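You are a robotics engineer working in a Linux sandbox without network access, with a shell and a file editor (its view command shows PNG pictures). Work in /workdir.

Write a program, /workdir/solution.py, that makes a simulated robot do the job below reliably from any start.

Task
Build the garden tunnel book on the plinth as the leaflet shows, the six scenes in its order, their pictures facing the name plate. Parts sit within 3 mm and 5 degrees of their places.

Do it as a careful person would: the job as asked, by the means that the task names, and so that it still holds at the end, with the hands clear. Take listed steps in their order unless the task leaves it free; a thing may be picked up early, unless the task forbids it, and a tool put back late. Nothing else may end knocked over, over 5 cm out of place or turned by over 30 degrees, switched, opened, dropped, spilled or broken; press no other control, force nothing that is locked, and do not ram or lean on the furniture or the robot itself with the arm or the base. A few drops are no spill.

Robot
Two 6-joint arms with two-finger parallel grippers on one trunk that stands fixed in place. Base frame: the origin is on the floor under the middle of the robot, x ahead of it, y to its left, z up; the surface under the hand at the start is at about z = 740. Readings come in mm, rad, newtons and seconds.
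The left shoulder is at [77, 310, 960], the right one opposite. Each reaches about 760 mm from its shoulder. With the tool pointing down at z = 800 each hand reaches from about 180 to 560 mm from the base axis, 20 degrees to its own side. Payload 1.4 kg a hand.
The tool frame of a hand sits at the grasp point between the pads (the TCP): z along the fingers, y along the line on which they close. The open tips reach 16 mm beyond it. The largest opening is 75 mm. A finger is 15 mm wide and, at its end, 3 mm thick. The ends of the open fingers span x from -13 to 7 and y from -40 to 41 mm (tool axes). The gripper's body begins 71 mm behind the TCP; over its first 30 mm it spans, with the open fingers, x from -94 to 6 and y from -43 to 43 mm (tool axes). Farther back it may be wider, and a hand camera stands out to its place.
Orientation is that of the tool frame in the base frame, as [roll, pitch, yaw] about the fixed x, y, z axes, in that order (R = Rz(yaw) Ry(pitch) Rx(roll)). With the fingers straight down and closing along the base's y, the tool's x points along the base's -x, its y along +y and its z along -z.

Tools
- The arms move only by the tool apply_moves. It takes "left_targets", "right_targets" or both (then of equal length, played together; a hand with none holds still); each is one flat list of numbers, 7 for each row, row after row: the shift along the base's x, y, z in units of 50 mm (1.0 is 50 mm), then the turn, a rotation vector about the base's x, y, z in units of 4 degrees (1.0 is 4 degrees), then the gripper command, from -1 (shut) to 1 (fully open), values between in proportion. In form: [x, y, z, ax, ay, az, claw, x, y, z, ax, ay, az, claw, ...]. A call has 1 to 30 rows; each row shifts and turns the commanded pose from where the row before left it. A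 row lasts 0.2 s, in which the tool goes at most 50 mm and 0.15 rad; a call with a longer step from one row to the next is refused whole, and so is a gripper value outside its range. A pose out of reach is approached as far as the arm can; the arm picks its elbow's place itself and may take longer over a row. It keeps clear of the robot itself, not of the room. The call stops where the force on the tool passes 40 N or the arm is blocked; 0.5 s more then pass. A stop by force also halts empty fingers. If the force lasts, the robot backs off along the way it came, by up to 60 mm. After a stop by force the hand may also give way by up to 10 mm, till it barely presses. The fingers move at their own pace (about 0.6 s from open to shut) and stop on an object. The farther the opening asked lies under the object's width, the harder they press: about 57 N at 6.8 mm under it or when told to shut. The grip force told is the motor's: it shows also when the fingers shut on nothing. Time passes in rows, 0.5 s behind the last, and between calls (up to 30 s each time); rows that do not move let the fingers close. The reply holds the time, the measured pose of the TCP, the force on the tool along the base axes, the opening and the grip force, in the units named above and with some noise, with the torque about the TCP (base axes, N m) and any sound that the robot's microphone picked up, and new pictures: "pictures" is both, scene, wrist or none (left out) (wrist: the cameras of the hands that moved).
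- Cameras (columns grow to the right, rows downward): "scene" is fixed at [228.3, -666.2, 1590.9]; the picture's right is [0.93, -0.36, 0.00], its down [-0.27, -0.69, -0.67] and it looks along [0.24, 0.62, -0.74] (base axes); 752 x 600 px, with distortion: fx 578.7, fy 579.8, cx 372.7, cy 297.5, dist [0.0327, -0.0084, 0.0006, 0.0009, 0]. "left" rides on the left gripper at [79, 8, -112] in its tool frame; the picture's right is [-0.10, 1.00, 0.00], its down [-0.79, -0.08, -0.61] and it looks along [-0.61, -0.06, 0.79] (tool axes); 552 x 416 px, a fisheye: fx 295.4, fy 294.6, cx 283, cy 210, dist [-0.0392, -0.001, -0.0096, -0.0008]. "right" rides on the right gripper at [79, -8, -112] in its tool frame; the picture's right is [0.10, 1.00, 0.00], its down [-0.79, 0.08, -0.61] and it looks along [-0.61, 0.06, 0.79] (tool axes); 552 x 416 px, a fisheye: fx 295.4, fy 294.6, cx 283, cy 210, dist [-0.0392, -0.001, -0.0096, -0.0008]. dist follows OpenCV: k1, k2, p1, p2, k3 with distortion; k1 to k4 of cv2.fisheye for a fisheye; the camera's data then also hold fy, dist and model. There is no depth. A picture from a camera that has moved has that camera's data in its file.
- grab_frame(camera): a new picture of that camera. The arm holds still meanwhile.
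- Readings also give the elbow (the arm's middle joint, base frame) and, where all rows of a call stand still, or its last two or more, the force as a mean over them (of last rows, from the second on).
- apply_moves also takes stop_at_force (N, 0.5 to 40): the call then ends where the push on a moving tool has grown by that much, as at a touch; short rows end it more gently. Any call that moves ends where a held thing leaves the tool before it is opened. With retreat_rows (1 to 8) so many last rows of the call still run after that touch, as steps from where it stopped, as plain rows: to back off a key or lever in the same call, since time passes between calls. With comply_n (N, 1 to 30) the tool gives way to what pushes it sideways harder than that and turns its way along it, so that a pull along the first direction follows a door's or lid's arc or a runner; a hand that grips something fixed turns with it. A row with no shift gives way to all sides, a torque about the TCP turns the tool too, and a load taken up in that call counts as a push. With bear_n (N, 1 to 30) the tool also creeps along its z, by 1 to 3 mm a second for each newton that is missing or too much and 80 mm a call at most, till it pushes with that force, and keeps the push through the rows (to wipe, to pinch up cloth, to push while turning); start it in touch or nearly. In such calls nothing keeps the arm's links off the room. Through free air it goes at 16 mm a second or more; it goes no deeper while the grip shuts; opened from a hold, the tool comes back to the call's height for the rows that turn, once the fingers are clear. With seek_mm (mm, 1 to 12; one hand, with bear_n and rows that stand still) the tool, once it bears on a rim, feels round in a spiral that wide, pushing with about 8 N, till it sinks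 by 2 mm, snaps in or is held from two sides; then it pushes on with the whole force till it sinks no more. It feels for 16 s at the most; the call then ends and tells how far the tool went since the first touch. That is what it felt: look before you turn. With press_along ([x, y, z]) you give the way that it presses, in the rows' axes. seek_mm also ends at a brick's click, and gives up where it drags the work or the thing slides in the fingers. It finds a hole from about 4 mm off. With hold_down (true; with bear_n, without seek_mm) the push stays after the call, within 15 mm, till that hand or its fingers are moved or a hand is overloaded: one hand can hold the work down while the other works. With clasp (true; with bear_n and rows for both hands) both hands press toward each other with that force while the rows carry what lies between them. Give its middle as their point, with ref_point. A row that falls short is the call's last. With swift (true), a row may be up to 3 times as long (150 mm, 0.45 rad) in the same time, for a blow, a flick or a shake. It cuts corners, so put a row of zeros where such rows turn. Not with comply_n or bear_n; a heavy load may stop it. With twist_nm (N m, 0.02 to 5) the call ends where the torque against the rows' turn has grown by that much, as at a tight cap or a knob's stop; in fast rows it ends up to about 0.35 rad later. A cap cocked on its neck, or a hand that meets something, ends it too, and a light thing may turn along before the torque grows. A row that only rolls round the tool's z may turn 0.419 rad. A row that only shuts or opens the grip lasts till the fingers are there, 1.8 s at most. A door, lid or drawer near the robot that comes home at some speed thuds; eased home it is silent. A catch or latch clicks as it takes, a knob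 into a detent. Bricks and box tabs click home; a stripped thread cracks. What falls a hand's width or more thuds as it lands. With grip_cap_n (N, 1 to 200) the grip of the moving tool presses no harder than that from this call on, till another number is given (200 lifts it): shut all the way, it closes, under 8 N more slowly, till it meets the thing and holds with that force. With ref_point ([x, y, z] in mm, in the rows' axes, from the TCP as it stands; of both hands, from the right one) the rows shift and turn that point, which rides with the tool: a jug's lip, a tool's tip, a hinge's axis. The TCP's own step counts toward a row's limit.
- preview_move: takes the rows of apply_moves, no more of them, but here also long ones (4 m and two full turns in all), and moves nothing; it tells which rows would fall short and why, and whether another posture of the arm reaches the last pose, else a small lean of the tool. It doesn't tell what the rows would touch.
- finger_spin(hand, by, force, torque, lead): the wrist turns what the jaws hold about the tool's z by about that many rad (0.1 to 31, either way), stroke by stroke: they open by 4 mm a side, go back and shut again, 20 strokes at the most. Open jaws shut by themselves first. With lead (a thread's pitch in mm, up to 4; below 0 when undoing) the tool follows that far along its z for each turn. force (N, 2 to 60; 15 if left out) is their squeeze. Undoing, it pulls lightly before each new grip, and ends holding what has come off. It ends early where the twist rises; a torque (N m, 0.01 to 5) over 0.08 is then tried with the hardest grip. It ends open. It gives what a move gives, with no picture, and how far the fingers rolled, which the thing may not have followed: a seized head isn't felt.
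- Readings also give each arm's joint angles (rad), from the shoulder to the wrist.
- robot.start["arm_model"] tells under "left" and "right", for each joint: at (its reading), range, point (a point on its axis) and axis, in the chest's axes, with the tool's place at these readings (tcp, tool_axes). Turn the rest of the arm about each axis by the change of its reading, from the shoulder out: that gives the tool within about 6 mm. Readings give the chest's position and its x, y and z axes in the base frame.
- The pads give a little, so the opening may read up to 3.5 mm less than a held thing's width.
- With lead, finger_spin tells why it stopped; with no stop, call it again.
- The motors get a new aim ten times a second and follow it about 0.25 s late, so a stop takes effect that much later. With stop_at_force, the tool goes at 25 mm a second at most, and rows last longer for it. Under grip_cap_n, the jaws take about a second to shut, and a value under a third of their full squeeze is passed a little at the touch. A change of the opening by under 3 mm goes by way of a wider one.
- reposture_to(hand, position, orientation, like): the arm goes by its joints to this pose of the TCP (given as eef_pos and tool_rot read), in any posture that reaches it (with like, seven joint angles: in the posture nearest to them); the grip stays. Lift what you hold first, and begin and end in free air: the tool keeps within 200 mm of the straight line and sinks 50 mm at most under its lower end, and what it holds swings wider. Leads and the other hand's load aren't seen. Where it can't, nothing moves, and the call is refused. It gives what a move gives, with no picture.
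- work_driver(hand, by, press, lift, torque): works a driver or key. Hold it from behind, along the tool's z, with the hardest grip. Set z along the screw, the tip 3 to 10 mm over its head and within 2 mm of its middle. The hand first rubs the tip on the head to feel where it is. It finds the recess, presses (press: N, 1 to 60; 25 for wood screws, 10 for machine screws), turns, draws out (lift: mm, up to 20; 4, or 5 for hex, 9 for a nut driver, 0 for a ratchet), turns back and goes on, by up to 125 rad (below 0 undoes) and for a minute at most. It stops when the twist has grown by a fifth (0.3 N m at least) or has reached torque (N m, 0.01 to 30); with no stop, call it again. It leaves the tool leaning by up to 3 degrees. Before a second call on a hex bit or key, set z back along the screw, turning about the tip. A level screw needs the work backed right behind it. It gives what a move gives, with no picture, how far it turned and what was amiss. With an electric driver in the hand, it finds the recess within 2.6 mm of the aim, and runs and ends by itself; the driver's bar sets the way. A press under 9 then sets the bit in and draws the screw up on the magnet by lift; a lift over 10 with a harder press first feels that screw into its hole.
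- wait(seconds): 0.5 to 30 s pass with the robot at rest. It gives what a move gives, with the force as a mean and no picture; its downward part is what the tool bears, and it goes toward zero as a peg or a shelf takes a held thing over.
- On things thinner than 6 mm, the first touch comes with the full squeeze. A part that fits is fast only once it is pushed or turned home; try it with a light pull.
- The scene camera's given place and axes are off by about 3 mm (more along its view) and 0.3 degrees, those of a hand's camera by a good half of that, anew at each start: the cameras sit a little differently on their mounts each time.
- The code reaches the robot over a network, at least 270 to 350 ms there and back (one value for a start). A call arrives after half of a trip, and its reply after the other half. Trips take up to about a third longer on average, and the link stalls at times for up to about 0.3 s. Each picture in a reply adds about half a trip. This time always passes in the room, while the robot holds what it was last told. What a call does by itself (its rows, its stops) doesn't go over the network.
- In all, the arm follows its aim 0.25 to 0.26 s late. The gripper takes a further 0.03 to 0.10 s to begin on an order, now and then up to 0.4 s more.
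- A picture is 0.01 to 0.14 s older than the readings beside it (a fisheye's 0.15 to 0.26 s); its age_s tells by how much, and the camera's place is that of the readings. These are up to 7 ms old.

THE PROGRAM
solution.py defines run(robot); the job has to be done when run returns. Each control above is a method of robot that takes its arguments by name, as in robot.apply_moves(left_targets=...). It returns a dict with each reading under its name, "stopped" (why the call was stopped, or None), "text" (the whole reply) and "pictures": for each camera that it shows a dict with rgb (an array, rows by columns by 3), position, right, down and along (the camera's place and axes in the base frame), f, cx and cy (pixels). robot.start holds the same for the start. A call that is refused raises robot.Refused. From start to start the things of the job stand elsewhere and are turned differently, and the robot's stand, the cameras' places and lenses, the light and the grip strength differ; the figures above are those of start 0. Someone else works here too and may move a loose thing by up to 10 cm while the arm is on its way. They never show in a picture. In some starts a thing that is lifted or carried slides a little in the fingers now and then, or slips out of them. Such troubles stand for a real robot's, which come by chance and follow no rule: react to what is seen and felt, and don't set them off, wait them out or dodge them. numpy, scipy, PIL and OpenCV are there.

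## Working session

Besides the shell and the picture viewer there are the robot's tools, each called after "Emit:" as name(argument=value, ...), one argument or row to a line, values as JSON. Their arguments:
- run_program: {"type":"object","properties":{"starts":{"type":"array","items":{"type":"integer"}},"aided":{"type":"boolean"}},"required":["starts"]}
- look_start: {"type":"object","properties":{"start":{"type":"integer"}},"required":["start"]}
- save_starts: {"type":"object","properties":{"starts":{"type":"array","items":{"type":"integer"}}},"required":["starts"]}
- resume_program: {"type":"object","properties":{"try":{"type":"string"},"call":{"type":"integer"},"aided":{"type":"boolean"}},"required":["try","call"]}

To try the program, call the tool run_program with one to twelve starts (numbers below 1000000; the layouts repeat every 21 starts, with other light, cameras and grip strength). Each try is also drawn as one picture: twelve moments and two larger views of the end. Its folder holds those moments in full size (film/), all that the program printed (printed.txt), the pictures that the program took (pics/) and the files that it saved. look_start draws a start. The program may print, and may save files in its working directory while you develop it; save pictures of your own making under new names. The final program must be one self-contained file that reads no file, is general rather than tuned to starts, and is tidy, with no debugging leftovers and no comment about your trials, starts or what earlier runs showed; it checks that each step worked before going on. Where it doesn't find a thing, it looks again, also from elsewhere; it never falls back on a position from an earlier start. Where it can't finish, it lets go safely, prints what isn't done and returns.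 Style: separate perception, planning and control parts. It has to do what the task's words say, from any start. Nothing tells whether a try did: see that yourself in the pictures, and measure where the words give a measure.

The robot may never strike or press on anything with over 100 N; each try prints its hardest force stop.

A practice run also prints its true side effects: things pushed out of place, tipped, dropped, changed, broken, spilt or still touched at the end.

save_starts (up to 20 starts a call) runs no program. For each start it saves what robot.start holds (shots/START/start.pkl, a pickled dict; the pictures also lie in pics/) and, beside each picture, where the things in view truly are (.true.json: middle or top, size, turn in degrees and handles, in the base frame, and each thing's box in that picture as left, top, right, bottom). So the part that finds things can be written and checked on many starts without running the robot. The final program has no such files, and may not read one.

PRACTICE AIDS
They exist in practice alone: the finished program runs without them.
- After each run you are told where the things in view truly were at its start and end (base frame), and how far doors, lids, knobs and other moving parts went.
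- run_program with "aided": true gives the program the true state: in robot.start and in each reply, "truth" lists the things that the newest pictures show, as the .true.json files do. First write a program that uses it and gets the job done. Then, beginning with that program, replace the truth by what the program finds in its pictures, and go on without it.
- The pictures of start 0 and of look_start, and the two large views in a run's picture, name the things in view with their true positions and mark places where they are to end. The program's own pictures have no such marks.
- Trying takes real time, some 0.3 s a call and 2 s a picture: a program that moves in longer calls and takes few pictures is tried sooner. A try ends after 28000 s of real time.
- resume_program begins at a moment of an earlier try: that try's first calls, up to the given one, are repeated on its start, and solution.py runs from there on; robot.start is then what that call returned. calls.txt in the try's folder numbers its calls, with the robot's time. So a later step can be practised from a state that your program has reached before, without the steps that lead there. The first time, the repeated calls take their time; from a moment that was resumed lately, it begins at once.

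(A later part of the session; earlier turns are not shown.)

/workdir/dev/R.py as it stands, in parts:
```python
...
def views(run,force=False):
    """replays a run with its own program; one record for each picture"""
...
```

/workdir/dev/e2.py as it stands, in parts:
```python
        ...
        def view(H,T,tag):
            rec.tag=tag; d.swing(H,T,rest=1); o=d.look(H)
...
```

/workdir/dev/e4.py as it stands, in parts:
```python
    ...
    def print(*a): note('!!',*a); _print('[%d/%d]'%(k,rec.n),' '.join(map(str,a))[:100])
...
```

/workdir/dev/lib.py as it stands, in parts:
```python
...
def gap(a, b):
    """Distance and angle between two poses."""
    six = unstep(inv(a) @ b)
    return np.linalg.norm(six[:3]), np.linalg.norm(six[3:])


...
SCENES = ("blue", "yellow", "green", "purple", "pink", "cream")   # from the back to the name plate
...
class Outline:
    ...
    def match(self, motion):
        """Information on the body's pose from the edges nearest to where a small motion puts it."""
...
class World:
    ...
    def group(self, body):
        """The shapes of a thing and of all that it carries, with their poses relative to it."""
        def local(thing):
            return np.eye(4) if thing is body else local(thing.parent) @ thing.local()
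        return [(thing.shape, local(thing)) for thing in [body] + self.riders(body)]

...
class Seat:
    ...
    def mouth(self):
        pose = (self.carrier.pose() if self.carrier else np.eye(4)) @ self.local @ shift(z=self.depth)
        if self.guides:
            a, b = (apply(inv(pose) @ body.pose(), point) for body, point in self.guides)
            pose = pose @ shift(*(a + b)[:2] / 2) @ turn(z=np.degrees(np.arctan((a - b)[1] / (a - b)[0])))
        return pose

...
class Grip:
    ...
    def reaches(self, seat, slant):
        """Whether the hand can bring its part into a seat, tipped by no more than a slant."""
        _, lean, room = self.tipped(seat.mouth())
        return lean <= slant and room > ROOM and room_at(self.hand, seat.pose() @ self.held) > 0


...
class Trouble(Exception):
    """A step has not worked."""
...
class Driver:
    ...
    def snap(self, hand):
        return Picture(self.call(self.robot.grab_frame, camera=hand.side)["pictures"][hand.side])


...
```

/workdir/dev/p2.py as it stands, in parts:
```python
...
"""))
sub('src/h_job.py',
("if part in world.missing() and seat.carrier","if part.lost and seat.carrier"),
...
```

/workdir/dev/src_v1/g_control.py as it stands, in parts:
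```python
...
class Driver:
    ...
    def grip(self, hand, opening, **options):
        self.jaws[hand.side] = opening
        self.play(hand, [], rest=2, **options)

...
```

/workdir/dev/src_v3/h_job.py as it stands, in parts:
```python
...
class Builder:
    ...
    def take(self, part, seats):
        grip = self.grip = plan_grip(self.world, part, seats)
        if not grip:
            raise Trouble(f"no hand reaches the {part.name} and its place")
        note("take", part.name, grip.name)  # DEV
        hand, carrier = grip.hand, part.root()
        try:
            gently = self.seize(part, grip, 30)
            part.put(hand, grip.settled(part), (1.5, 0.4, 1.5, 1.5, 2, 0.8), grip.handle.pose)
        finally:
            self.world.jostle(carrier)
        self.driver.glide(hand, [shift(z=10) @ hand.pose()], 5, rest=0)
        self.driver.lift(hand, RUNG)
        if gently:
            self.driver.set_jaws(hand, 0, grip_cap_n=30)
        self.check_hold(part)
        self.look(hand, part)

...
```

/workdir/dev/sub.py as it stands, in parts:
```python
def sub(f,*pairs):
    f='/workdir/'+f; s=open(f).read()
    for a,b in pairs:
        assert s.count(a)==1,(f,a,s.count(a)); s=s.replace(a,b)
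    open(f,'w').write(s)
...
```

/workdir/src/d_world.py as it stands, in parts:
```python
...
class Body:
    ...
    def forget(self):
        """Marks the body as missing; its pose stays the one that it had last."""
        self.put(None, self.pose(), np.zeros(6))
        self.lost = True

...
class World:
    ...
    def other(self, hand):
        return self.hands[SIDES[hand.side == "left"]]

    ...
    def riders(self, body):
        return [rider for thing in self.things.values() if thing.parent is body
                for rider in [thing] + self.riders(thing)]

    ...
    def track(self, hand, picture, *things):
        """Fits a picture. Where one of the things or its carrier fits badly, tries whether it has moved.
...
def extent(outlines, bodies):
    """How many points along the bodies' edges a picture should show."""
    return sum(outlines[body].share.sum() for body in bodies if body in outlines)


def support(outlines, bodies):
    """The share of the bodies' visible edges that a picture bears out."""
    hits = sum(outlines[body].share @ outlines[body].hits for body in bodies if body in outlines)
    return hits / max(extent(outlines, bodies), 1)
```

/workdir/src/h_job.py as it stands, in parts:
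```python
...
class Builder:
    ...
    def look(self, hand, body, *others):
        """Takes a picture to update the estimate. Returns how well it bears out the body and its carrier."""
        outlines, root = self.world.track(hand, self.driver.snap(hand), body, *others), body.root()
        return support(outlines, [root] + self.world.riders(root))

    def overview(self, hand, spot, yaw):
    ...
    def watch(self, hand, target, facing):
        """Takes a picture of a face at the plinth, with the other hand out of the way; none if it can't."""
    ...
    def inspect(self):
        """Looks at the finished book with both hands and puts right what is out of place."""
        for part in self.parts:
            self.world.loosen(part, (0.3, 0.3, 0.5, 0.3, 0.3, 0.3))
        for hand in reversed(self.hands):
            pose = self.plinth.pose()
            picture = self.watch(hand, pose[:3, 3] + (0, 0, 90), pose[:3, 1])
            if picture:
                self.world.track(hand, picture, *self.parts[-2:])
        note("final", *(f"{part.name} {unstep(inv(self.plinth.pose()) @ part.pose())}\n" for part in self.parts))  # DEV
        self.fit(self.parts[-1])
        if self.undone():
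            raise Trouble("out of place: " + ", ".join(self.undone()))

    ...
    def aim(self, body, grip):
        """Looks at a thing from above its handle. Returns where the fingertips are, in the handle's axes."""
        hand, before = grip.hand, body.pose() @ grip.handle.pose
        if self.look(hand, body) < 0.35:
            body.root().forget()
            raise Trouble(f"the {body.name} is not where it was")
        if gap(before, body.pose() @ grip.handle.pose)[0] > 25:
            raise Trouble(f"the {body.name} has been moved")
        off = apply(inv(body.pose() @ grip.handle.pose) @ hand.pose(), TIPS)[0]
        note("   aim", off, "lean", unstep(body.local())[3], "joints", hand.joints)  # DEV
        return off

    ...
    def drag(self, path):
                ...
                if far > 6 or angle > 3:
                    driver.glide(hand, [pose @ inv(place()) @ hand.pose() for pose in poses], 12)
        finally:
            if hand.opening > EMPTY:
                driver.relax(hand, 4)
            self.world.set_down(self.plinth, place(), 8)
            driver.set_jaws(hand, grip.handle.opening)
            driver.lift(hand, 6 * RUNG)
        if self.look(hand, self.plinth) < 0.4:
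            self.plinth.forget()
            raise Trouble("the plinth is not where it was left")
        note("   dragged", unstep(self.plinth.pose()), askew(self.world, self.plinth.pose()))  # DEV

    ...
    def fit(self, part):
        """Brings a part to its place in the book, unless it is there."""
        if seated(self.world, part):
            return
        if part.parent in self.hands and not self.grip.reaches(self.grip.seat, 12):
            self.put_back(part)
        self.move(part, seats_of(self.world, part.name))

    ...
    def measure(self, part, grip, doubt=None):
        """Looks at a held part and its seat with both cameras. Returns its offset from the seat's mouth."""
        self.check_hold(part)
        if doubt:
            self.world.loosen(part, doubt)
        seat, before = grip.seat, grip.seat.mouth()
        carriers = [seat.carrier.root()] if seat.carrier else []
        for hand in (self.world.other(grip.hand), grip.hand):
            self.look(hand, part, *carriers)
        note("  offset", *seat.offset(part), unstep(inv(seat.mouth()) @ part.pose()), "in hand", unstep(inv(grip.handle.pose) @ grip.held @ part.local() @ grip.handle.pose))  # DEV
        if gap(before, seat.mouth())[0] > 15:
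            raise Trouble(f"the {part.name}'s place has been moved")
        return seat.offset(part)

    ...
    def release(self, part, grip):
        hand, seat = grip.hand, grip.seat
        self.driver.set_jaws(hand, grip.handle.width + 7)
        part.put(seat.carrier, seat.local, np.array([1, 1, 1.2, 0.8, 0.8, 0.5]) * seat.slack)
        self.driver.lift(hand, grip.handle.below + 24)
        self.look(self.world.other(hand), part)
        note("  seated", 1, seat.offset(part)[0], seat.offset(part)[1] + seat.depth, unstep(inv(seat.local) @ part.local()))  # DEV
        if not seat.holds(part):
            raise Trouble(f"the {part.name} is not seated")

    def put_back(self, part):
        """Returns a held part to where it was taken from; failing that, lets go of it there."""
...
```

```bash
cd /workdir; cat dev/devtools.py dev/e4.py dev/cfg_roof.py dev/t49.py dev/sub.py; ls runs
```

```text
import pickle, time, sys
np.set_printoptions(precision=2,suppress=True,linewidth=200)
def tpose(t,dz):
    return shift(*t['centre'])@turn(z=t['yaw'])@shift(z=-dz)
NAMES={'plinth':'weighted plinth','wall board':'board for walls and scenes','roof board':'board for roof and scenes','roof':'pergola roof','crest':'gold crest','blue':'blue sky scene','yellow':'yellow cottage scene','green':'green fence scene','purple':'purple vine scene','pink':'pink blossom scene','cream':'cream arch scene'}
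def truth_world(start,truth=None):
    w=World(start); T={t['name']:t for t in truth or start['truth']}
    for n in ('plinth',*BOARDS): w.things[n].put(None,shift(*T[NAMES[n]]['centre'][:2],TABLE)@turn(z=T[NAMES[n]]['yaw']),(.5,.5,.1,.05,.05,.5))
    w.things['roof'].put(None,tpose(T[NAMES['roof']],11),(2,2,3,5,5,1))
    return w
def draw(pic,outl,s=3,crop=False):
    im=cv2.resize(np.clip(pic.rgb[...,::-1],0,255).astype(np.uint8),None,fx=s,fy=s,interpolation=cv2.INTER_CUBIC); A=[]
    for o in outl:
        P=o.pixels+o.normals*o.expected[:,None]; A.append(P)
        for p,h in zip(P,o.hits): cv2.circle(im,(int((p[0]+.5)*s*8-4),int((p[1]+.5)*s*8-4)),7,(0,255,0) if h else (0,0,255),-1,cv2.LINE_AA,3)
    if crop and A:
        A=np.concatenate(A); a=np.maximum((A.min(0)-12)*s,0).astype(int); b=((A.max(0)+12)*s).astype(int); im=im[a[1]:b[1],a[0]:b[0]]
    return im
def rectify(pic,cam,T,xs,zs,res=8,plane='xz',off=0):
    u,v=np.meshgrid(np.arange(xs[0],xs[1],1/res),np.arange(zs[1],zs[0],-1/res)); o=0*u+off
    P=np.stack({'xz':[u,o,v],'xy':[u,v,o],'yz':[o,u,v]}[plane],-1); uv=pic.project(apply(inv(cam)@T,P)).astype(np.float32)
    im=cv2.remap(np.clip(pic.rgb[...,::-1],0,255).astype(np.uint8),uv[...,0],uv[...,1],cv2.INTER_CUBIC)
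    for x in range(int(np.ceil(xs[0]/10))*10,int(xs[1])+1,10):
        X=int((x-xs[0])*res); cv2.putText(im,str(x),(X-10,12),0,.4,(0,255,255),1)
        for z in range(int(np.ceil(zs[0]/10))*10,int(zs[1])+1,10):
            Z=int((zs[1]-z)*res); cv2.circle(im,(X,Z),1,(0,255,255),-1); cv2.putText(im,str(z),(0,Z+4),0,.4,(0,255,255),1)
    return im
def render(w,pic,cam):
    h,ww=pic.rgb.shape[:2]; uv=np.stack(np.meshgrid(np.arange(ww),np.arange(h)),-1).reshape(-1,2); S=w.solids()
    return np.concatenate([cast(S,cam,pic.rays(uv[i:i+20000]))[1] for i in range(0,len(uv),20000)]).reshape(h,ww,3)[...,::-1].astype(np.uint8)
class Rec:
    """robot wrapper that logs all calls"""
    def __init__(s,robot,n=0): s.r=robot; s.start=robot.start; s.Refused=robot.Refused; s.log=[('start',robot.start)]; s.last=robot.start; s.tag=''; s.n=n; s.truth=robot.start.get('truth'); s.t0=time.time()
    def __getattr__(s,k):
        def f(**kw):
            r=getattr(s.r,k)(**kw); s.n+=1
            if 'left_opening' in r: s.last=r
            s.log.append((s.tag,dict(s.last,pictures=r.get('pictures'),truth=r.get('truth'),call=k,kw=kw,n=s.n)))
            return r
        return f
    def save(s): pickle.dump(s.log,open('log.pkl','wb')); print('calls',s.n,'robot time',s.last['time_s'],'real',round(time.time()-s.t0))
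def state(d,H):
    r=d.reply; s=H.side
    return 'pos %s F %s T %s op %s gf %s stop %s %s'%(H.pose()[:3,3],r[s+'_ft_force'],r[s+'_wrist_torque'],r[s+'_opening'],r[s+'_gripper_force'],r['stopped'],[l for l in r['text'].split('\n') if ':' not in l or 'sound' in l.lower() or 'reach' in l])
def scores(o): return ' '.join('%s %d/%d'%(SHORT.get(b.name,b.name[:4]),v.share.sum(),100*v.score) for b,v in o.items())
def lookpose(target,yaw,pitch,dist,roll=0,el=25):
    R=turn(z=yaw)@turn(y=-pitch)@turn(x=roll)@DOWN
    ray=apply(R,[-np.sin(np.radians(el)),0,np.cos(np.radians(el))])
    return frame(R[:3,:3],np.array(target)-dist*ray-apply(R,[79,0,-112]))
def room(H,T): return H.arm.solve(H.reading_for(T))[1]
def checkpoint(name,rec,w,d):
    pickle.dump(dict(n=rec.n,state=w.state,spread=w.spread,jaws=d.jaws,things={k:(getattr(b.parent,'name',getattr(b.parent,'side',None)),b.anchor,b.pivot) for k,b in w.things.items()},start=rec.start0 if 'start0' in rec.__dict__ else rec.start),open(name+'.ck','wb')); print('checkpoint',name,'call',rec.n)
def restore(path,robot):
    c=pickle.load(open(path,'rb')); w=truth_world(c['start']); rec=Rec(robot,c['n']); rec.start0=c['start']; d=Driver(rec,w); d.take(robot.start); d.jaws=c['jaws']
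    w.state,w.spread=c['state'],c['spread']
    for k,(p,a,pv) in c['things'].items(): w.things[k].pivot=pv; w.things[k].parent=w.things.get(p) or w.hands.get(p); w.things[k].anchor=a
    return rec,w,d
def hold(w,H,b,doubt=(1,.5,1,.5,1,.5)):
    b.put(H,inv(H.pose())@b.pose(),doubt)
def replay(run,skip=(),upto=None):
    L=pickle.load(open(run+'/log.pkl','rb')); w=truth_world(L[0][1]); V=[]
    for i,(tag,r) in enumerate(L[:upto]):
        if 'left_opening' in r: last=r
        for h in SIDES:
            if h in (r.get('pictures') or {}):
                for H in w.hands.values(): H.read(last)
                H=w.hands[h]; pic=Picture(r['pictures'][h]); o=w.observe(H,pic,w.placed())
                V.append(dict(i=i,tag=tag,side=h,pic=pic,cam=H.camera.pose(),tool=H.pose(),op=H.opening,mask=w.mask(H,pic),poses={b.name:b.pose() for b in w.placed()},sc={b.name:(len(v.index),v.score) for b,v in o.items()}))
    return w,V
import inspect
def defaults(fn): return {k:float(v.default) for k,v in inspect.signature(fn).parameters.items() if v.default is not inspect._empty}
class Fixed:
    def __init__(s,shape,T,name=''): s.shape,s.T,s.name=shape,T,name
    def pose(s): return s.T
def refine(fn,names,free,w,V,par=None,iters=4,sd=(.5,.5,.5,.4,.4,.4),arg=lambda n:(),limit=(2.5,1.6,1,.7,.6,.6),prior=.03):
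    par=dict(defaults(fn),**(par or {})); shapes={n:b.shape for n,b in w.things.items()}; X={}
    for it in range(iters):
        H=np.eye(len(free))*prior; g=np.zeros(len(free)); sc=[]; dP={}; out=[]
        for n in names:
            sh=shapes[n]=Shape(fn(*arg(n),**par)); tg=np.array(sh.tags)
            def pts(p):
                Vx=[np.array(v,float) for _,v in fn(*arg(n),**p)]
                return np.array([Vx[ip][a]*(1-t)+Vx[ip][b]*t for ip,a,b,t in sh.tags])
            p0=pts(par); dP[n]=np.stack([(pts(dict(par,**{k:par[k]+.01}))-p0)/.01 for k in free],-1)
        for iv,v in enumerate(V):
            solids=[(shapes.get(n) or v['shapes'][n],T) for n,T in v['poses'].items()]
            for n in names:
                if n not in v['poses'] or np.linalg.norm(v['poses'][n][:3,3]-v['cam'][:3,3])>380: continue
                x=X.get((iv,n),np.zeros(6)); M=shift(*shapes[n].middle)
                b=Fixed(shapes[n],v['poses'][n]@M@step(x)@inv(M),n); S=[(sh,b.T if T is v['poses'][n] else T) for sh,T in solids]
                o=Outline(b,v['pic'],v['cam'],S,v['mask'])
                if len(o.index)<20: continue
                o.search(v['cam'],np.eye(6)*100,limit[it]); dx=np.zeros(6); Pi=np.diag(1/np.square(sd))
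                for k in range(4):
                    A,p=o.match(dx); dx=np.linalg.solve(A+Pi,p-Pi@x)
                X[iv,n]=x+dx; sc.append((o.score,len(o.index))); out.append((v,o))
                if o.score<.25: continue
                r=o.found-o.slopes@dx; wt=o.good*o.share/(1+(r/o.width)**2)**2/(2*o.width)**2
                Jd=np.einsum('nc,nck->nk',o.slopes[:,:3],dP[n][o.index]); Jc=o.slopes; Hc=np.linalg.inv((Jc.T*wt)@Jc+Pi); C=(Jc.T*wt)@Jd
                H+=(Jd.T*wt)@Jd-C.T@Hc@C; g+=(Jd.T*wt)@r
        d=np.linalg.solve(H,g)
        for k,x in zip(free,d): par[k]+=x
        sc=np.array(sc)
    print(fn.__name__,'score %.3f'%(sc[:,0]@sc[:,1]/sc[:,1].sum()),', '.join('%s=%.2f(%.2f)'%(k,par[k],s) for k,s in zip(free,np.sqrt(np.diag(np.linalg.inv(H))))))
    return par,out
def showfit(out,path,n=6,cols=3,s=4):
    from mont import mont
    out=sorted(out,key=lambda x:-x[1].share.sum())[:2*n:2]
    mont([draw(v['pic'],[o],s,True) for v,o in out],path,cols,1)
def view_outlines(v,shapes,names,limit=.6):
    pic=Picture(v['data']); S=[(shapes[n],T) for n,T in v['poses'].items()]+[(shapes['grip'+k[-1]],T) for k,T in v['grip'].items()]; out=[]
    for n in names:
        o=Outline(Fixed(shapes[n],v['poses'][n],n),pic,v['cam'],S,v['mask'])
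        if len(o.index)>8: o.search(v['cam'],np.eye(6)*100,limit); o.match(np.zeros(6)); out.append(o)
    return pic,out
def all_shapes(): return dict(kit(),grip0=Shape(palm_pieces()),grip1=Shape(finger_pieces(-1)),grip2=Shape(finger_pieces(1)))
def shot(k):
    import json,glob
    st=pickle.load(open('/workdir/shots/%d/start.pkl'%k,'rb')); T={}
    for f in glob.glob('/workdir/shots/%d/pics/*.true.json'%k): T.update({t['name']:t for t in json.load(open(f))['things']})
    return st,T

VERBOSE=True; NOTES=sys.stdout; _print=print
def note(*a):
    if VERBOSE: _print(*[('%.2f'%x if isinstance(x,(float,np.floating)) else x) for x in a],file=NOTES,flush=True)

SHORT={'first wall':'W1','second wall':'W2','wall board':'BL','roof board':'BR','left finger':'f','right finger':'f'}
def remark(reply,hand,goal):
    odd=[l for l in reply['text'].split('\n') if not l.startswith(('left_','right_','time_s','chest','head pan','stops so far','left joints','right joints'))]
    f=np.array(reply[hand.side+'_ft_force']); e=change(goal,hand.reading)
    if odd or reply['stopped'] or np.abs(f).max()>7 or np.abs(e[:3]).max()>7: note('   REPLY',hand.side[0],'t',reply['time_s'],'F',f,'miss',e.round(1),'op',hand.opening,odd,reply['stopped'])
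def dump(b,rec,k):
    w=b.world; nm=lambda x:getattr(x,'name',getattr(x,'side',None))
    pickle.dump(dict(k=k,n=rec.n,state=w.state,spread=w.spread,jaws=b.driver.jaws,start=b.start,things={k:(nm(t.parent),t.anchor,t.pivot) for k,t in w.things.items()}),open('%02d.ck'%k,'wb'))
def load(path,rec):
    c=pickle.load(open(path,'rb')); now=rec.start; rec.start=c['start']; rec.n=c['n']; b=Builder(rec); w=b.world
    for H in b.hands: H.read(now)
    b.driver.jaws=c['jaws']; w.state,w.spread=c['state'],c['spread']
    for k,(p,a,pv) in c['things'].items(): t=w.things[k]; t.pivot=pv; t.parent=w.things.get(p) or w.hands.get(p); t.anchor=a; t.lost=a is None
    return b,c['k']
def record_views(rec):
    VV={}
    def snapshot(w,H): return dict(cam=H.camera.pose(),tool=H.pose(),poses={b.name:b.pose() for b in w.placed()},held={b.name:b.parent.side for b in w.placed() if hasattr(b.parent,'side')},parents={b.name:getattr(b.parent,'name',None) for b in w.placed()},
        grip={'%s%d'%(h.side,k):b.pose() for h in w.hands.values() for k,b in enumerate([h]+h.fingers)},errors=w.state[H.rows].copy(),foot=w.state[H.foot.rows].copy(),joints=H.joints.copy())
    def hook(name):
        old=getattr(World,name)
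        def f(w,H,pic,*a):
            i=len(rec.log)-1
            if i not in VV: VV[i]=dict(i=i,n=rec.n,tag=rec.tag,side=H.side,before=snapshot(w,H),mask=np.packbits(w.mask(H,pic)))
            r=old(w,H,pic,*a); VV[i].update(snapshot(w,H)); return r
        setattr(World,name,f)
    for n in ('survey','track','discover'): hook(n)
    return VV
RESUME=None; LAST=99; SETUP=None
def run(robot):
    global NOTES,print
    NOTES=open('notes.txt','w'); k=0
    def print(*a): note('!!',*a); _print('[%d/%d]'%(k,rec.n),' '.join(map(str,a))[:100])
    rec=Rec(robot); VV=record_views(rec)
    b,first=load(RESUME,rec) if RESUME else (Builder(rec),0)
    if SETUP: SETUP(b,rec)
    try:
        try:
            for k,task in list(enumerate(b.steps()))[first:LAST]:
                note('== step',k,'call',rec.n,'t',rec.last['time_s'],'real',round(time.time()-rec.t0),'cpu',round(time.process_time())); dump(b,rec,k); rec.tag=k
                b.attempt(task)
        except Trouble: print('NOT DONE',b.undone())
        if LAST==99: b.withdraw()
    finally:
        pickle.dump(rec.log,open('log.pkl','wb')); pickle.dump(list(VV.values()),open('views.pkl','wb'))
        for t in b.world.placed(): note(t.name,unstep(t.pose()))
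def SETUP(b,rec):
    rng=np.random.default_rng(int(abs(rec.start['left_eef_pos'][0]*1000+rec.start['right_eef_pos'][1]*10)))
    w=b.world; share=rng.choice([0,.15,.3,.45,.6,.75,.9,1]); state={'armed':True}
    insert=b.insert
    def insert2(part,grip):
        if part.name=='roof' and state['armed'] and grip.seat.carrier:
            state['armed']=False; d=b.driver; H=grip.hand
            goal=grip.seat.mouth()@shift(z=14)@inv(part.local())
            if leeway(w,H,goal)<APART: d.make_way(w.other(H))
            up,over,_=route(w,H,goal); d.follow(H,up+over[:int(share*len(over))])
            print('INJECT drop roof',share,part.pose()[:3,3].round()); d.set_jaws(H,27); d.set_jaws(H,0)
        insert(part,grip)
    b.insert=insert2; b.TRIES=3
import re,glob,collections,numpy as np
SH={'first wall':'W1','second wall':'W2'}
M=collections.defaultdict(list); S=collections.defaultdict(list); F=collections.defaultdict(list); T=collections.defaultdict(list)
def sc(l,n):
    m=re.findall(r' %s (\d+)/(\d+)'%n,l); return tuple(map(int,m[-1])) if m else (0,0)
for f in sorted(glob.glob('/workdir/runs/01[56]_*/notes.txt')+glob.glob('/workdir/runs/02[46]_*/notes.txt')):
    looks=[]; name=None
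    for l in open(f):
        if l.startswith('take '): name=re.match(r'take (.*?) (left|right)',l).group(1); n=SH.get(name,name[:4])
        if l.startswith('   look'): looks.append(l)
        if l.startswith('  offset'): a,b=sc(looks[-2],n),sc(looks[-1],n); M[n].append((max(a[1],b[1]),(a[0]*a[1]+b[0]*b[1])/max(a[0]+b[0],1),a,b,f[14:26]))
        if l.startswith('  seated'): S[n].append((sc(looks[-1],n)[::-1],f[14:26]))
        if l.startswith('final'):
            for n2 in 'W1 W2 blue yell gree purp pink crea roof cres'.split(): a,b=sc(looks[-2],n2),sc(looks[-1],n2); F[n2].append((round((a[0]*a[1]+b[0]*b[1])/max(a[0]+b[0],1)),a[0]+b[0]))
for n in M: print(n,len(M[n]),'measure',[(m[0],round(m[1]),m[2],m[3]) for m in sorted(M[n])[:3]],'\n    seated',[s[0] for s in sorted(S[n])[:5]],'least extent',min(s[0][1] for s in S[n]),'final',sorted(F[n])[:4])
def sub(f,*pairs):
    f='/workdir/'+f; s=open(f).read()
    for a,b in pairs:
        assert s.count(a)==1,(f,a,s.count(a)); s=s.replace(a,b)
    open(f,'w').write(s)
def cut(f,a,b,new):
    f='/workdir/'+f; s=open(f).read(); assert s.count(a)==1,(a,s.count(a)); i=s.index(a); j=s.index(b,i) if b else len(s); open(f,'w').write(s[:i]+new+s[j:])
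002_start1
004_start10
005_start7
006_start10
007_start10
008_start10
009_start10
010_start10
011_start10
012_start42
012_start44
012_start57
013_start42
014_start63
014_start64
014_start66
014_start68
014_start71
014_start78
015_start80
015_start81
015_start82
015_start83
015_start84
015_start85
015_start86
015_start87
015_start88
015_start89
015_start90
015_start91
016_start100
016_start81
016_start88
016_start90
016_start92
016_start93
016_start94
016_start95
016_start96
016_start97
016_start98
016_start99
017_start80
017_start82
017_start83
017_start85
017_start86
017_start87
017_start89
017_start93
018_start80
018_start81
018_start82
018_start83
018_start84
018_start85
018_start87
018_start88
018_start89
018_start90
018_start91
018_start92
019_start80
020_start81
020_start82
020_start83
020_start84
020_start85
020_start87
020_start88
020_start89
020_start90
020_start91
021_start101
022_start82
023_start102
023_start103
023_start104
023_start105
023_start106
023_start107
023_start108
023_start109
023_start83
023_start85
023_start89
023_start91
024_start110
024_start111
024_start112
024_start113
024_start114
024_start115
024_start116
024_start117
024_start118
024_start119
024_start120
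024_start121
025_start113
026_start122
026_start123
026_start124
026_start125
026_start126
026_start127
026_start128
026_start129
026_start130
026_start131
026_start132
026_start133
```

```bash
cd /workdir; cat runs/025_start113/printed.txt | cut -c1-200; grep -n "== step 11" runs/025_start113/notes.txt; awk '/== step 11/{f=1} f' runs/025_start113/notes.txt | cut -c1-230 | grep -v "^   way\|REPLY" | head -120; python dev/t49.py | cut -c1-260
```

```text
[1/16] the plinth has been moved
[11/305] INJECT drop roof 0.9 [331. -23. 885.]
280:== step 11 call 293 t 498.50 real 837 cpu 89
== step 11 call 293 t 498.50 real 837 cpu 89
take roof right flip 0 tilt 10
   look r roof plin 38/97 roof 752/89 cres 52/60 BR 561/90 W1 8/92 f 63/81 f 59/84
   aim [ 0.29  1.48 40.57] lean -3.52 joints [ 0.03  0.43  1.98  0.57  1.42 -1.33]
   look r roof plin 27/98 roof 653/84 cres 58/70 BR 451/95 f 62/53 f 60/61
   aim [ 0.48  0.27 -0.99] lean -3.53 joints [ 0.03  0.54  2.01  0.43  1.42 -1.35]
   closing lean 0 abs 0.00
   shut 23.50 [-0.39 -0.07  1.11 -0.2  -0.11 -0.44]
   look r roof plin 36/99 roof 612/87 cres 59/81 BR 477/89
!! INJECT drop roof 0.90 [331. -23. 885.]
   second guess roof 397.29 0.10 395.69 0.40
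   look l roof plin 335/97 roof 397/9 cres 20/79 BR 342/94 W1 154/92 W2 81/59 blue 25/90 yell 16/53 pink 6/34 f 72/34 f 83/54
   second guess roof 635.27 0.04 635.27 0.04
   second guess plinth 719.40 0.50 725.40 0.48
   look r roof plin 144/81 roof 635/4 BL 407/84 BR 85/87 W1 133/78 W2 138/25 blue 42/53 yell 55/32 gree 11/18 pink 88/16 crea 104/40
  offset 1.34 13.06 [-1.13 -0.01 13.06 -0.1   0.13  0.21] in hand [-0.57  0.09  1.06 -0.26  0.06 -0.37]
   second guess roof 393.55 0.22 394.92 0.36
   look l roof plin 334/97 roof 393/21 cres 20/74 BR 341/96 W1 126/96 W2 68/66 blue 25/84 yell 14/54 purp 7/61 f 72/37 f 84/54
   second guess roof 617.42 0.03 615.42 0.03
   second guess plinth 720.15 0.50 713.28 0.51
   look r roof plin 133/86 roof 617/3 BL 386/81 BR 83/87 W1 134/78 W2 132/23 blue 47/47 yell 70/35 pink 83/16 crea 117/37
  offset 0.30 5.93 [ 0.16 -0.25  5.93 -0.2   0.14 -0.04] in hand [-0.57  0.09  1.07 -0.26  0.06 -0.37]
   second guess roof 374.41 0.17 391.71 0.39
   look l roof plin 334/96 roof 374/17 cres 20/83 BR 341/93 W1 144/72 W2 53/66 blue 25/69 purp 9/40 f 72/36 f 83/54
   second guess roof 632.27 0.04 633.27 0.04
   second guess plinth 686.98 0.47 681.24 0.48
   look r roof plin 103/98 roof 632/4 BL 371/83 BR 84/95 W1 128/74 W2 142/24 blue 50/44 yell 68/13 pink 84/20 crea 109/42
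  offset 1.19 0.56 [ 1.15 -0.36  0.56 -0.02 -0.23 -0.05] in hand [-0.57  0.09  1.06 -0.26  0.06 -0.37]
   second guess roof 395.81 0.14 395.82 0.14
   look l roof plin 332/94 roof 395/13 cres 20/74 BR 340/95 W1 123/94 W2 57/58 blue 23/70 gree 10/0 f 72/37 f 83/54
   second guess roof 642.27 0.02 642.27 0.02
   second guess plinth 672.62 0.49 679.92 0.49
   look r roof plin 99/98 roof 642/1 BL 366/83 BR 84/92 W1 117/87 W2 102/29 blue 51/47 yell 66/3 pink 100/19 crea 135/40
  offset 1.61 -4.74 [ 0.59  1.17 -4.74  0.07 -0.24 -0.38] in hand [-0.56  0.09  1.05 -0.26  0.06 -0.37]
   second guess roof 371.19 0.11 371.18 0.11
   look l roof plin 331/95 roof 371/10 cres 20/81 BR 340/94 W1 122/93 W2 55/53 blue 34/58 yell 7/47 f 72/37 f 83/55
   second guess roof 608.27 0.03 606.27 0.03
   second guess plinth 659.08 0.48 656.52 0.49
   look r roof plin 104/97 roof 608/2 BL 367/86 BR 84/90 W1 131/83 W2 74/18 blue 49/55 yell 62/27 pink 102/10 crea 134/28
  offset 2.69 -10.25 [  0.15   2.32 -10.25   0.63  -0.18  -0.31] in hand [-0.56  0.09  1.05 -0.26  0.06 -0.37]
   second guess roof 412.54 0.09 412.54 0.09
   look l roof plin 333/97 roof 412/8 cres 20/78 BR 340/96 W1 118/95 W2 63/53 blue 23/77 yell 7/58 gree 8/66 f 72/36 f 84/55
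  seated 1 0.25 0.00 [0. 0. 0. 0. 0. 0.]
== step 12 call 327 t 583.00 real 977 cpu 119
take crest right flip 0 tilt 10
   look r crest cres 54/72 BR 420/93 f 82/95 f 56/98
   aim [-1.25 -1.77 39.6 ] lean -0.93 joints [0.04 1.03 0.86 1.   1.76 1.59]
   look r crest cres 56/69 BR 306/58 f 78/96 f 56/98
   aim [-0.39 -0.04  3.27] lean -0.94 joints [0.04 1.1  0.87 0.94 1.76 1.59]
   closing lean 11 abs 10.06
   shut 3.60 [ 0.63  2.26  0.23 -0.27  0.06 -0.04]
   second guess crest 31.80 0.15 33.82 0.48
   look r crest cres 31/15 BR 358/68
   look l crest plin 332/95 roof 414/13 cres 55/72 BR 347/96 W1 118/95 W2 64/62 blue 23/96 yell 7/47 gree 8/66 f 72/36 f 88/59
   second guess plinth 1290.29 0.25 1320.93 0.09
   look r crest plin 52/60 roof 675/4 cres 29/47 BL 455/78 BR 212/85 W1 118/89 W2 85/25 blue 62/89 yell 75/51 pink 96/23 crea 123/9
  offset 1.30 16.07 [-1.3   0.13 16.07  0.23 -0.51  0.06] in hand [-0.88  0.06 -0.46 -0.06 -0.4   0.12]
   look l crest plin 332/96 roof 405/12 cres 54/61 BR 347/97 W1 118/94 W2 65/62 blue 23/87 yell 7/46 gree 8/66 f 72/36 f 86/55
   second guess crest 34.78 0.32 34.69 0.35
   second guess plinth 1300.13 0.24 1323.24 0.06
   look r crest plin 42/48 roof 670/2 cres 34/31 BL 427/79 BR 194/93 W1 118/90 W2 84/26 blue 50/100 yell 99/56 pink 103/24 crea 131/9
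  offset 0.69 6.15 [ 0.69 -0.66  6.15 -0.32 -0.33 -0.1 ] in hand [-0.84  0.08 -0.5  -0.19 -0.51  0.18]
   look l crest plin 332/96 roof 396/12 cres 54/67 BR 347/96 W1 118/97 W2 65/58 blue 23/74 yell 7/58 gree 8/66 f 72/37 f 85/55
   second guess plinth 1323.59 0.25 1313.63 0.06
   look r crest plin 44/53 roof 673/3 cres 35/62 BL 434/79 BR 182/89 W1 118/90 W2 88/29 blue 58/91 yell 98/55 pink 102/22 crea 138/8
  offset 0.87 1.90 [ 0.87  0.69  1.9  -0.36  0.1   0.01] in hand [-0.81  0.06 -0.55 -0.38 -0.6   0.19]
   look l crest plin 333/95 roof 387/11 cres 46/53 BR 348/95 W1 118/97 W2 65/59 blue 23/89 yell 7/58 gree 8/66 f 72/37 f 85/55
   second guess crest 35.08 0.42 35.09 0.43
   second guess plinth 1299.05 0.25 1302.44 0.03
   look r crest plin 47/55 roof 662/3 cres 35/42 BL 424/77 BR 179/91 W1 118/85 W2 81/34 blue 50/100 yell 100/55 pink 102/25 crea 135/8
  offset 1.37 0.36 [ 0.73 -1.37  0.36 -0.29  0.01 -0.03] in hand [-0.85  0.08 -0.5  -0.36 -0.62  0.18]
   look l crest plin 333/96 roof 403/14 cres 54/58 BR 348/95 W1 118/97 W2 66/59 blue 23/93 yell 7/57 gree 8/66 f 72/40 f 85/55
   second guess plinth 1315.62 0.25 1272.95 0.06
   look r crest plin 50/57 roof 661/3 cres 22/57 BL 443/84 BR 176/89 W1 118/81 W2 87/35 blue 50/100 yell 110/52 pink 102/21 crea 135/11
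  offset 0.68 2.37 [-0.68  0.11  2.37  0.01  0.22 -0.05] in hand [-0.86  0.09 -0.51 -0.36 -0.59  0.16]
   second guess crest 38.13 0.45 38.13 0.47
   look l crest plin 333/96 roof 393/11 cres 38/44 BR 349/96 W1 118/96 W2 66/57 blue 23/86 yell 7/57 gree 8/66 f 74/37 f 83/54
   second guess plinth 1306.19 0.27 1236.50 0.03
   look r crest plin 52/59 roof 659/4 cres 16/53 BL 427/88 BR 147/97 W1 119/90 W2 88/42 blue 50/100 yell 103/56 pink 98/20 crea 133/13
  offset 0.70 -9.07 [-0.31  0.7  -9.07  0.34  0.18 -0.01] in hand [-0.71  0.11 -0.41 -0.4  -0.72  0.19]
   second guess crest 33.91 0.50 34.05 0.57
   look l crest plin 333/96 roof 381/9 cres 33/49 BR 349/95 W1 118/96 W2 66/62 blue 23/83 yell 7/79 gree 8/66 f 74/35 f 84/54
   second guess plinth 1294.44 0.26 1214.38 0.07
   look r crest plin 58/57 roof 651/3 cres 18/55 BL 431/88 BR 129/95 W1 120/88 W2 88/38 blue 50/98 yell 96/65 pink 96/16 crea 131/9
  offset 1.77 -11.78 [ -0.87   1.75 -11.78   0.64   0.05   0.08] in hand [-0.78  0.09 -0.47 -0.43 -0.68  0.19]
   second guess crest 48.86 0.04 48.86 0.04
   look l crest plin 333/97 roof 391/11 cres 48/4 BR 349/95 W1 118/96 W2 65/57 blue 23/81 yell 7/57 gree 8/66 f 74/33 f 89/56
  seated 1 0.00 0.00 [0. 0. 0. 0. 0. 0.]
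== step 13 call 366 t 655.00 real 1106 cpu 146
   second guess plinth 1421.28 0.35 1366.14 0.09
   second guess roof 569.07 0.12 570.06 0.12
   second guess crest 50.55 0.19 50.55 0.19
   look r roof plin 306/71 roof 518/11 cres 50/19 BL 271/88 BR 264/98 W1 152/43 W2 124/49 purp 56/20 pink 100/22 crea 112/45 f 91/72 f 87/81
   second guess plinth 1084.82 0.49 1091.98 0.50
   second guess roof 525.76 0.07 525.75 0.07
   second guess crest 52.22 0.02 52.22 0.02
   look l roof plin 324/94 roof 473/7 cres 52/1 BR 370/98 W1 116/86 W2 70/79 blue 31/72 gree 15/76 f 89/15 f 92/58
final first wall [-53.13   0.11  12.21  -0.17   0.2   -0.04]
 second wall [  53.25   -0.18   12.01   -0.12   -0.25 -179.93]
 blue [ 0.18 39.45 26.45 -0.1  -0.03 -0.05]
 yellow [-0.16 23.91 27.18 -0.09  0.06  0.26]
 green [ 0.43  7.51 26.96 -0.31  0.29 -0.4 ]
 purple [ 0.26 -8.21 27.07 -0.15 -0.36  0.27]
 pink [  0.43 -24.01  27.29   0.12   0.08   0.01]
 cream [ -0.25 -39.65  25.86   0.54   0.04   0.34]
 roof [  0.  -0. 102.   0.   0.   0.]
 crest [  0.  -0. 108.   0.   0.   0.]

plinth [320.08   5.14 739.78  -0.04   0.12 -48.27]
roof [320.3    5.12 841.78  -0.04   0.12 -48.27]
crest [320.32   5.12 847.78  -0.04   0.12 -48.27]
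wall board [ 529.62  316.45  740.13   -0.1     0.08 -104.58]
roof board [ 559.19 -212.4   740.2    -0.      0.03  -91.88]
first wall [284.83  44.86 752.08  -0.11   0.39 -48.31]
second wall [355.42 -34.72 751.7    0.32   0.19 131.8 ]
blue [349.7   31.26 766.17  -0.15   0.14 -48.32]
yellow [337.88  21.16 766.92  -0.1    0.21 -48.01]
green [326.03   9.82 766.72  -0.21   0.53 -48.67]
purple [314.19  -0.52 766.85  -0.33  -0.16 -48.  ]
pink [302.51 -11.16 767.1    0.1    0.15 -48.26]
W1 232 measure [(66, 62, (100, 55), (170, 66)), (66, 64, (129, 60), (185, 66)), (67, 66, (119, 64), (181, 67))] 
    seated [(73, 149), (75, 183), (77, 176), (79, 180), (82, 171)] least extent 149 final [(63, 214), (66, 257), (68, 249), (69, 227)]
W2 241 measure [(62, 53, (133, 39), (226, 62)), (62, 61, (86, 59), (155, 62)), (64, 54, (133, 39), (188, 64))] 
    seated [(65, 172), (65, 216), (68, 288), (73, 106), (73, 229)] least extent 103 final [(60, 190), (61, 207), (62, 209), (66, 220)]
blue 229 measure [(42, 42, (0, 0), (25, 42)), (54, 52, (14, 46), (37, 54)), (56, 55, (15, 56), (38, 55))] 
    seated [(60, 15), (61, 15), (64, 13), (65, 14), (65, 15)] least extent 8 final [(0, 33), (2, 34), (6, 61), (11, 33)]
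yell 233 measure [(21, 21, (0, 0), (42, 21)), (22, 22, (0, 0), (48, 22)), (23, 23, (0, 0), (54, 23))] 
    seated [(0, 0), (0, 0), (0, 0), (0, 0), (0, 0)] least extent 0 final [(0, 0), (0, 0), (0, 24), (4, 21)]
gree 229 measure [(25, 25, (0, 0), (69, 25)), (31, 31, (0, 0), (66, 31)), (33, 33, (0, 0), (54, 33))] 
    seated [(0, 0), (0, 0), (0, 0), (0, 0), (0, 0)] least extent 0 final [(0, 0), (0, 0), (0, 0), (0, 0)]
purp 231 measure [(46, 43, (61, 42), (28, 46)), (53, 44, (61, 40), (27, 53)), (55, 48, (67, 45), (34, 55))] 
    seated [(0, 0), (0, 0), (0, 0), (0, 0), (0, 0)] least extent 0 final [(13, 52), (15, 58), (20, 62), (23, 57)]
pink 231 measure [(50, 50, (0, 0), (41, 50)), (51, 51, (0, 0), (47, 51)), (56, 50, (6, 12), (40, 56))] 
    seated [(0, 0), (0, 0), (0, 0), (0, 0), (0, 0)] least extent 0 final [(32, 107), (33, 92), (38, 84), (40, 87)]
crea 233 measure [(53, 42, (11, 6), (35, 53)), (62, 59, (130, 62), (56, 53)), (63, 62, (150, 63), (84, 59))] 
    seated [(0, 0), (0, 0), (0, 0), (0, 0), (0, 0)] least extent 0 final [(40, 104), (44, 150), (47, 126), (50, 127)]
roof 212 measure [(79, 76, (355, 71), (618, 79)), (79, 78, (334, 76), (639, 79)), (80, 76, (348, 69), (620, 80))] 
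    seated [(76, 354), (76, 398), (78, 357), (78, 361), (78, 365)] least extent 350 final [(76, 979), (77, 964), (77, 985), (77, 1055)]
cres 223 measure [(65, 54, (29, 65), (31, 43)), (66, 64, (28, 66), (24, 62)), (67, 50, (32, 67), (44, 37))] 
    seated [(65, 42), (66, 43), (67, 42), (67, 43), (68, 42)] least extent 42 final [(69, 102), (70, 101), (70, 103), (70, 108)]
```

```bash
cd /workdir; cat > dev/t52.py <<'E'
import re,glob,collections,numpy as np
SH={'first wall':'W1','second wall':'W2'}
M=collections.defaultdict(list); S=collections.defaultdict(list); F=collections.defaultdict(list)
def sc(l,n):
    m=re.findall(r' %s (\d+)/(\d+)'%n,l); return tuple(map(int,m[-1])) if m else (0,0)
def d(n,*v):
    fair=.45 if n in('W1','W2','roof','cres') else .25
    return round(sum(e*(fair-s/100) for e,s in v),1)
for f in sorted(glob.glob('/workdir/runs/01[4567]_*/notes.txt')+glob.glob('/workdir/runs/02[0-46]_*/notes.txt')):
    looks=[]; name=None
    for l in open(f):
        if l.startswith('take '): name=re.match(r'take (.*?) (left|right)',l).group(1); n=SH.get(name,name[:4])
        if l.startswith('   look'): looks.append(l)
        if l.startswith('  offset'): a,b=sc(looks[-2],n),sc(looks[-1],n); M[n].append((d(n,a,b),a,b,f[14:26]))
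        if l.startswith('  seated'): S[n].append((d(n,sc(looks[-1],n)),sc(looks[-1],n),f[14:26]))
        if l.startswith('final'):
            for n2 in 'W1 W2 blue yell gree purp pink crea roof cres'.split(): a,b=sc(looks[-2],n2),sc(looks[-1],n2); F[n2].append((d(n2,a,b),a,b,f[14:26]))
for n in M:
    print(n,len(M[n]))
    for k,X in (('measure',M),('seated',S),('final',F)): print('   ',k,sorted(X[n])[::-1][:4])
E
python dev/t52.py | tr -d "'" | cut -c1-230
```

```text
W1 355
    measure [(-30.2, (144, 36), (180, 69), 016_start100), (-41.0, (138, 41), (166, 73), 020_start84/), (-45.7, (100, 55), (170, 66), 026_start130), (-58.2, (129, 60), (185, 66), 026_start131)]
    seated [(-25.8, (123, 66), 023_start105), (-41.7, (149, 73), 026_start129), (-54.9, (183, 75), 026_start130), (-55.4, (163, 79), 017_start87/)]
    final [(-39.5, (125, 46), (89, 88), 024_start117), (-53.4, (150, 57), (77, 91), 016_start98/), (-54.1, (127, 59), (79, 91), 024_start114), (-55.2, (164, 56), (93, 85), 026_start125)]
W2 334
    measure [(-27.7, (133, 39), (188, 64), 016_start96/), (-30.4, (133, 39), (226, 62), 016_start96/), (-37.6, (122, 47), (176, 65), 015_start83/), (-38.4, (86, 59), (155, 62), 015_start83/)]
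    seated [(-29.7, (106, 73), 024_start115), (-29.9, (103, 74), 016_start92/), (-34.4, (172, 65), 015_start83/), (-38.4, (96, 85), 023_start107)]
    final [(-27.9, (115, 53), (75, 70), 026_start124), (-32.5, (110, 56), (97, 66), 026_start122), (-36.4, (125, 60), (84, 66), 016_start100), (-44.7, (120, 62), (81, 75), 026_start126)]
blue 260
    measure [(-4.2, (0, 0), (25, 42), 015_start86/), (-6.1, (12, 60), (15, 38), 026_start128), (-7.8, (0, 0), (31, 50), 017_start86/), (-11.4, (9, 16), (34, 61), 016_start93/)]
    seated [(-3.8, (8, 73), 017_start83/), (-4.0, (8, 75), 026_start127), (-4.6, (8, 82), 015_start83/), (-5.1, (13, 64), 015_start86/)]
    final [(11.6, (0, 0), (61, 6), 024_start111), (8.2, (0, 0), (33, 0), 026_start125), (7.8, (0, 0), (34, 2), 016_start96/), (4.6, (0, 0), (33, 11), 024_start114)]
yell 275
    measure [(1.7, (0, 0), (42, 21), 026_start126), (1.4, (0, 0), (48, 22), 016_start97/), (1.1, (0, 0), (54, 23), 016_start100), (0.0, (0, 0), (47, 25), 026_start131)]
    seated [(0.0, (0, 0), 026_start131), (0.0, (0, 0), 026_start130), (0.0, (0, 0), 026_start129), (0.0, (0, 0), 026_start126)]
    final [(6.8, (27, 3), (11, 17), 024_start120), (6.6, (18, 0), (13, 9), 016_start100), (6.0, (25, 11), (10, 0), 026_start124), (6.0, (24, 0), (0, 0), 026_start131)]
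gree 261
    measure [(0.0, (0, 0), (69, 25), 015_start87/), (-2.8, (0, 0), (31, 34), 026_start131), (-2.9, (0, 0), (19, 40), 026_start129), (-3.6, (0, 0), (28, 38), 015_start82/)]
    seated [(0.0, (0, 0), 026_start131), (0.0, (0, 0), 026_start130), (0.0, (0, 0), 026_start129), (0.0, (0, 0), 026_start126)]
    final [(3.3, (13, 7), (46, 23), 026_start124), (3.0, (12, 0), (0, 0), 024_start110), (3.0, (10, 0), (13, 21), 016_start90/), (3.0, (0, 0), (12, 0), 016_start93/)]
purp 259
    measure [(-6.8, (0, 0), (19, 61), 016_start81/), (-8.9, (9, 79), (27, 40), 024_start113), (-9.2, (0, 0), (25, 62), 016_start90/), (-10.2, (0, 0), (30, 59), 015_start83/)]
    seated [(0.0, (0, 0), 026_start133), (0.0, (0, 0), 026_start132), (0.0, (0, 0), 026_start128), (0.0, (0, 0), 026_start127)]
    final [(6.2, (0, 0), (52, 13), 026_start126), (5.8, (58, 15), (0, 0), 026_start127), (3.1, (0, 0), (62, 20), 024_start118), (1.2, (58, 23), (0, 0), 016_start92/)]
pink 236
    measure [(-8.0, (0, 0), (47, 42), 017_start87/), (-8.4, (0, 0), (21, 65), 016_start97/), (-9.6, (0, 0), (24, 65), 024_start110), (-10.2, (0, 0), (41, 50), 026_start124)]
    seated [(8.6, (86, 15), 024_start117), (0.0, (0, 0), 026_start131), (0.0, (0, 0), 026_start130), (0.0, (0, 0), 026_start126)]
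    final [(-7.4, (92, 33), (0, 0), 026_start127), (-7.5, (107, 32), (0, 0), 016_start96/), (-11.3, (7, 11), (77, 41), 024_start118), (-13.1, (87, 40), (0, 0), 016_start94/)]
crea 237
    measure [(-7.7, (11, 6), (35, 53), 026_start128), (-15.8, (0, 0), (21, 100), 024_start115), (-17.8, (0, 0), (25, 96), 026_start133), (-18.0, (0, 0), (24, 100), 026_start125)]
    seated [(0.0, (0, 0), 026_start133), (0.0, (0, 0), 026_start132), (0.0, (0, 0), 026_start128), (0.0, (0, 0), 026_start125)]
    final [(-15.6, (104, 40), (0, 0), 026_start127), (-23.2, (80, 54), (0, 0), 016_start93/), (-27.9, (9, 75), (117, 45), 026_start126), (-28.5, (0, 0), (150, 44), 026_start124)]
roof 227
    measure [(-300.5, (348, 69), (620, 80), 024_start121), (-302.4, (355, 71), (618, 79), 016_start100), (-304.2, (317, 67), (617, 83), 017_start87/), (-305.2, (331, 72), (568, 83), 026_start124)]
    seated [(-109.7, (354, 76), 015_start87/), (-117.8, (357, 78), 024_start121), (-119.1, (361, 78), 016_start100), (-120.5, (365, 78), 026_start131)]
    final [(-305.9, (514, 81), (465, 71), 026_start130), (-309.4, (512, 86), (452, 67), 026_start131), (-310.7, (508, 78), (477, 75), 016_start96/), (-325.7, (522, 82), (442, 75), 016_start94/)]
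cres 223
    measure [(-3.5, (32, 67), (44, 37), 016_start99/), (-3.6, (28, 69), (24, 32), 026_start132), (-5.2, (31, 72), (32, 35), 026_start133), (-5.2, (29, 65), (31, 43), 026_start128)]
    seated [(-8.4, (42, 65), 015_start86/), (-9.0, (43, 66), 016_start100), (-9.2, (42, 67), 016_start81/), (-9.5, (43, 67), 024_start120)]
    final [(-24.5, (51, 67), (51, 71), 016_start81/), (-25.2, (50, 71), (51, 69), 026_start130), (-25.7, (51, 75), (52, 65), 016_start88/), (-26.3, (47, 77), (51, 67), 026_start131)]
```

```bash
cd /workdir; cp -r src dev/src_v6; cat > dev/ed1.py <<'E'
from sub import *
sub('src/h_job.py',
('''        """Takes a picture to update the estimate. Returns how well it bears out the body and its carrier."""
        outlines, root = self.world.track(hand, self.driver.snap(hand), body, *others), body.root()
        return support(outlines, [root] + self.world.riders(root))
''','''        """Takes a picture to update the estimate. Returns the outline of each body in view."""
        return self.world.track(hand, self.driver.snap(hand), body, *others)

    def sight(self, hand, body):
        """Looks at a body. Returns how well the picture bears out its carrier and all that stands on that."""
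        return support(self.look(hand, body), [body.root()] + self.world.riders(body.root()))

    def verify(self, part, views):
        if refuted(views, part):
            part.forget()
            raise Trouble(f"the {part.name} is not to be seen where it was put")
'''),
('''        for hand in reversed(self.hands):
            pose = self.plinth.pose()
            picture = self.watch(hand, pose[:3, 3] + (0, 0, 90), pose[:3, 1])
            if picture:
                self.world.track(hand, picture, *self.parts[-2:])
''','''        roof, crest, views = *self.parts[-2:], []
        for hand in reversed(self.hands):
            pose = self.plinth.pose()
            picture = self.watch(hand, pose[:3, 3] + (0, 0, 90), pose[:3, 1])
            if picture:
                views.append(self.world.track(hand, picture, roof, crest))
'''),
('''        self.fit(self.parts[-1])
''','''        self.verify(roof, views)
        self.verify(crest, views)
        self.fit(crest)
'''),
('if self.look(hand, body) < 0.35:','if self.sight(hand, body) < 0.35:'),
('if self.look(hand, self.plinth) < 0.4:','if self.sight(hand, self.plinth) < 0.4:'),
('''        if part.parent in self.hands and not self.grip.reaches(self.grip.seat, 12):
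            self.put_back(part)
''','''        grip = self.grip
        if part.parent in self.hands and (grip.seat is self.homes[part] or not grip.reaches(grip.seat, 12)):
            self.put_back(part)
'''),
('''        for hand in (self.world.other(grip.hand), grip.hand):
            self.look(hand, part, *carriers)
''','''        views = [self.look(hand, part, *carriers) for hand in (self.world.other(grip.hand), grip.hand)]
'''),
('''        if gap(before, seat.mouth())[0] > 15:
''','''        if refuted(views, part) and seat is not self.homes[part]:
            grip.seat = self.homes[part]
            raise Trouble(f"the {part.name} has shifted in the fingers and has to go back")
        if gap(before, seat.mouth())[0] > 15:
'''),
('''        self.look(self.world.other(hand), part)
''','''        self.verify(part, [self.look(self.world.other(hand), part)])
'''))
open('/workdir/src/d_world.py','a').write('''

def refuted(views, part):
    """Whether pictures bear out far fewer of a part's edges than they should. A scene's edges are often faint."""
    least = 0.2 if part.name in SCENES else 0.45
    return sum(extent(outlines, [part]) * (least - support(outlines, [part])) for outlines in views) > 10
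''')
E
python dev/ed1.py && cp dev/cfg_roof.py dev/cfg.py && sed -i 's/b.TRIES=3/b.TRIES=6/' dev/cfg.py && python dev/build.py dev/devtools.py dev/e4.py dev/cfg.py && python -c "import solution" && echo ok
```

```text
ok
```

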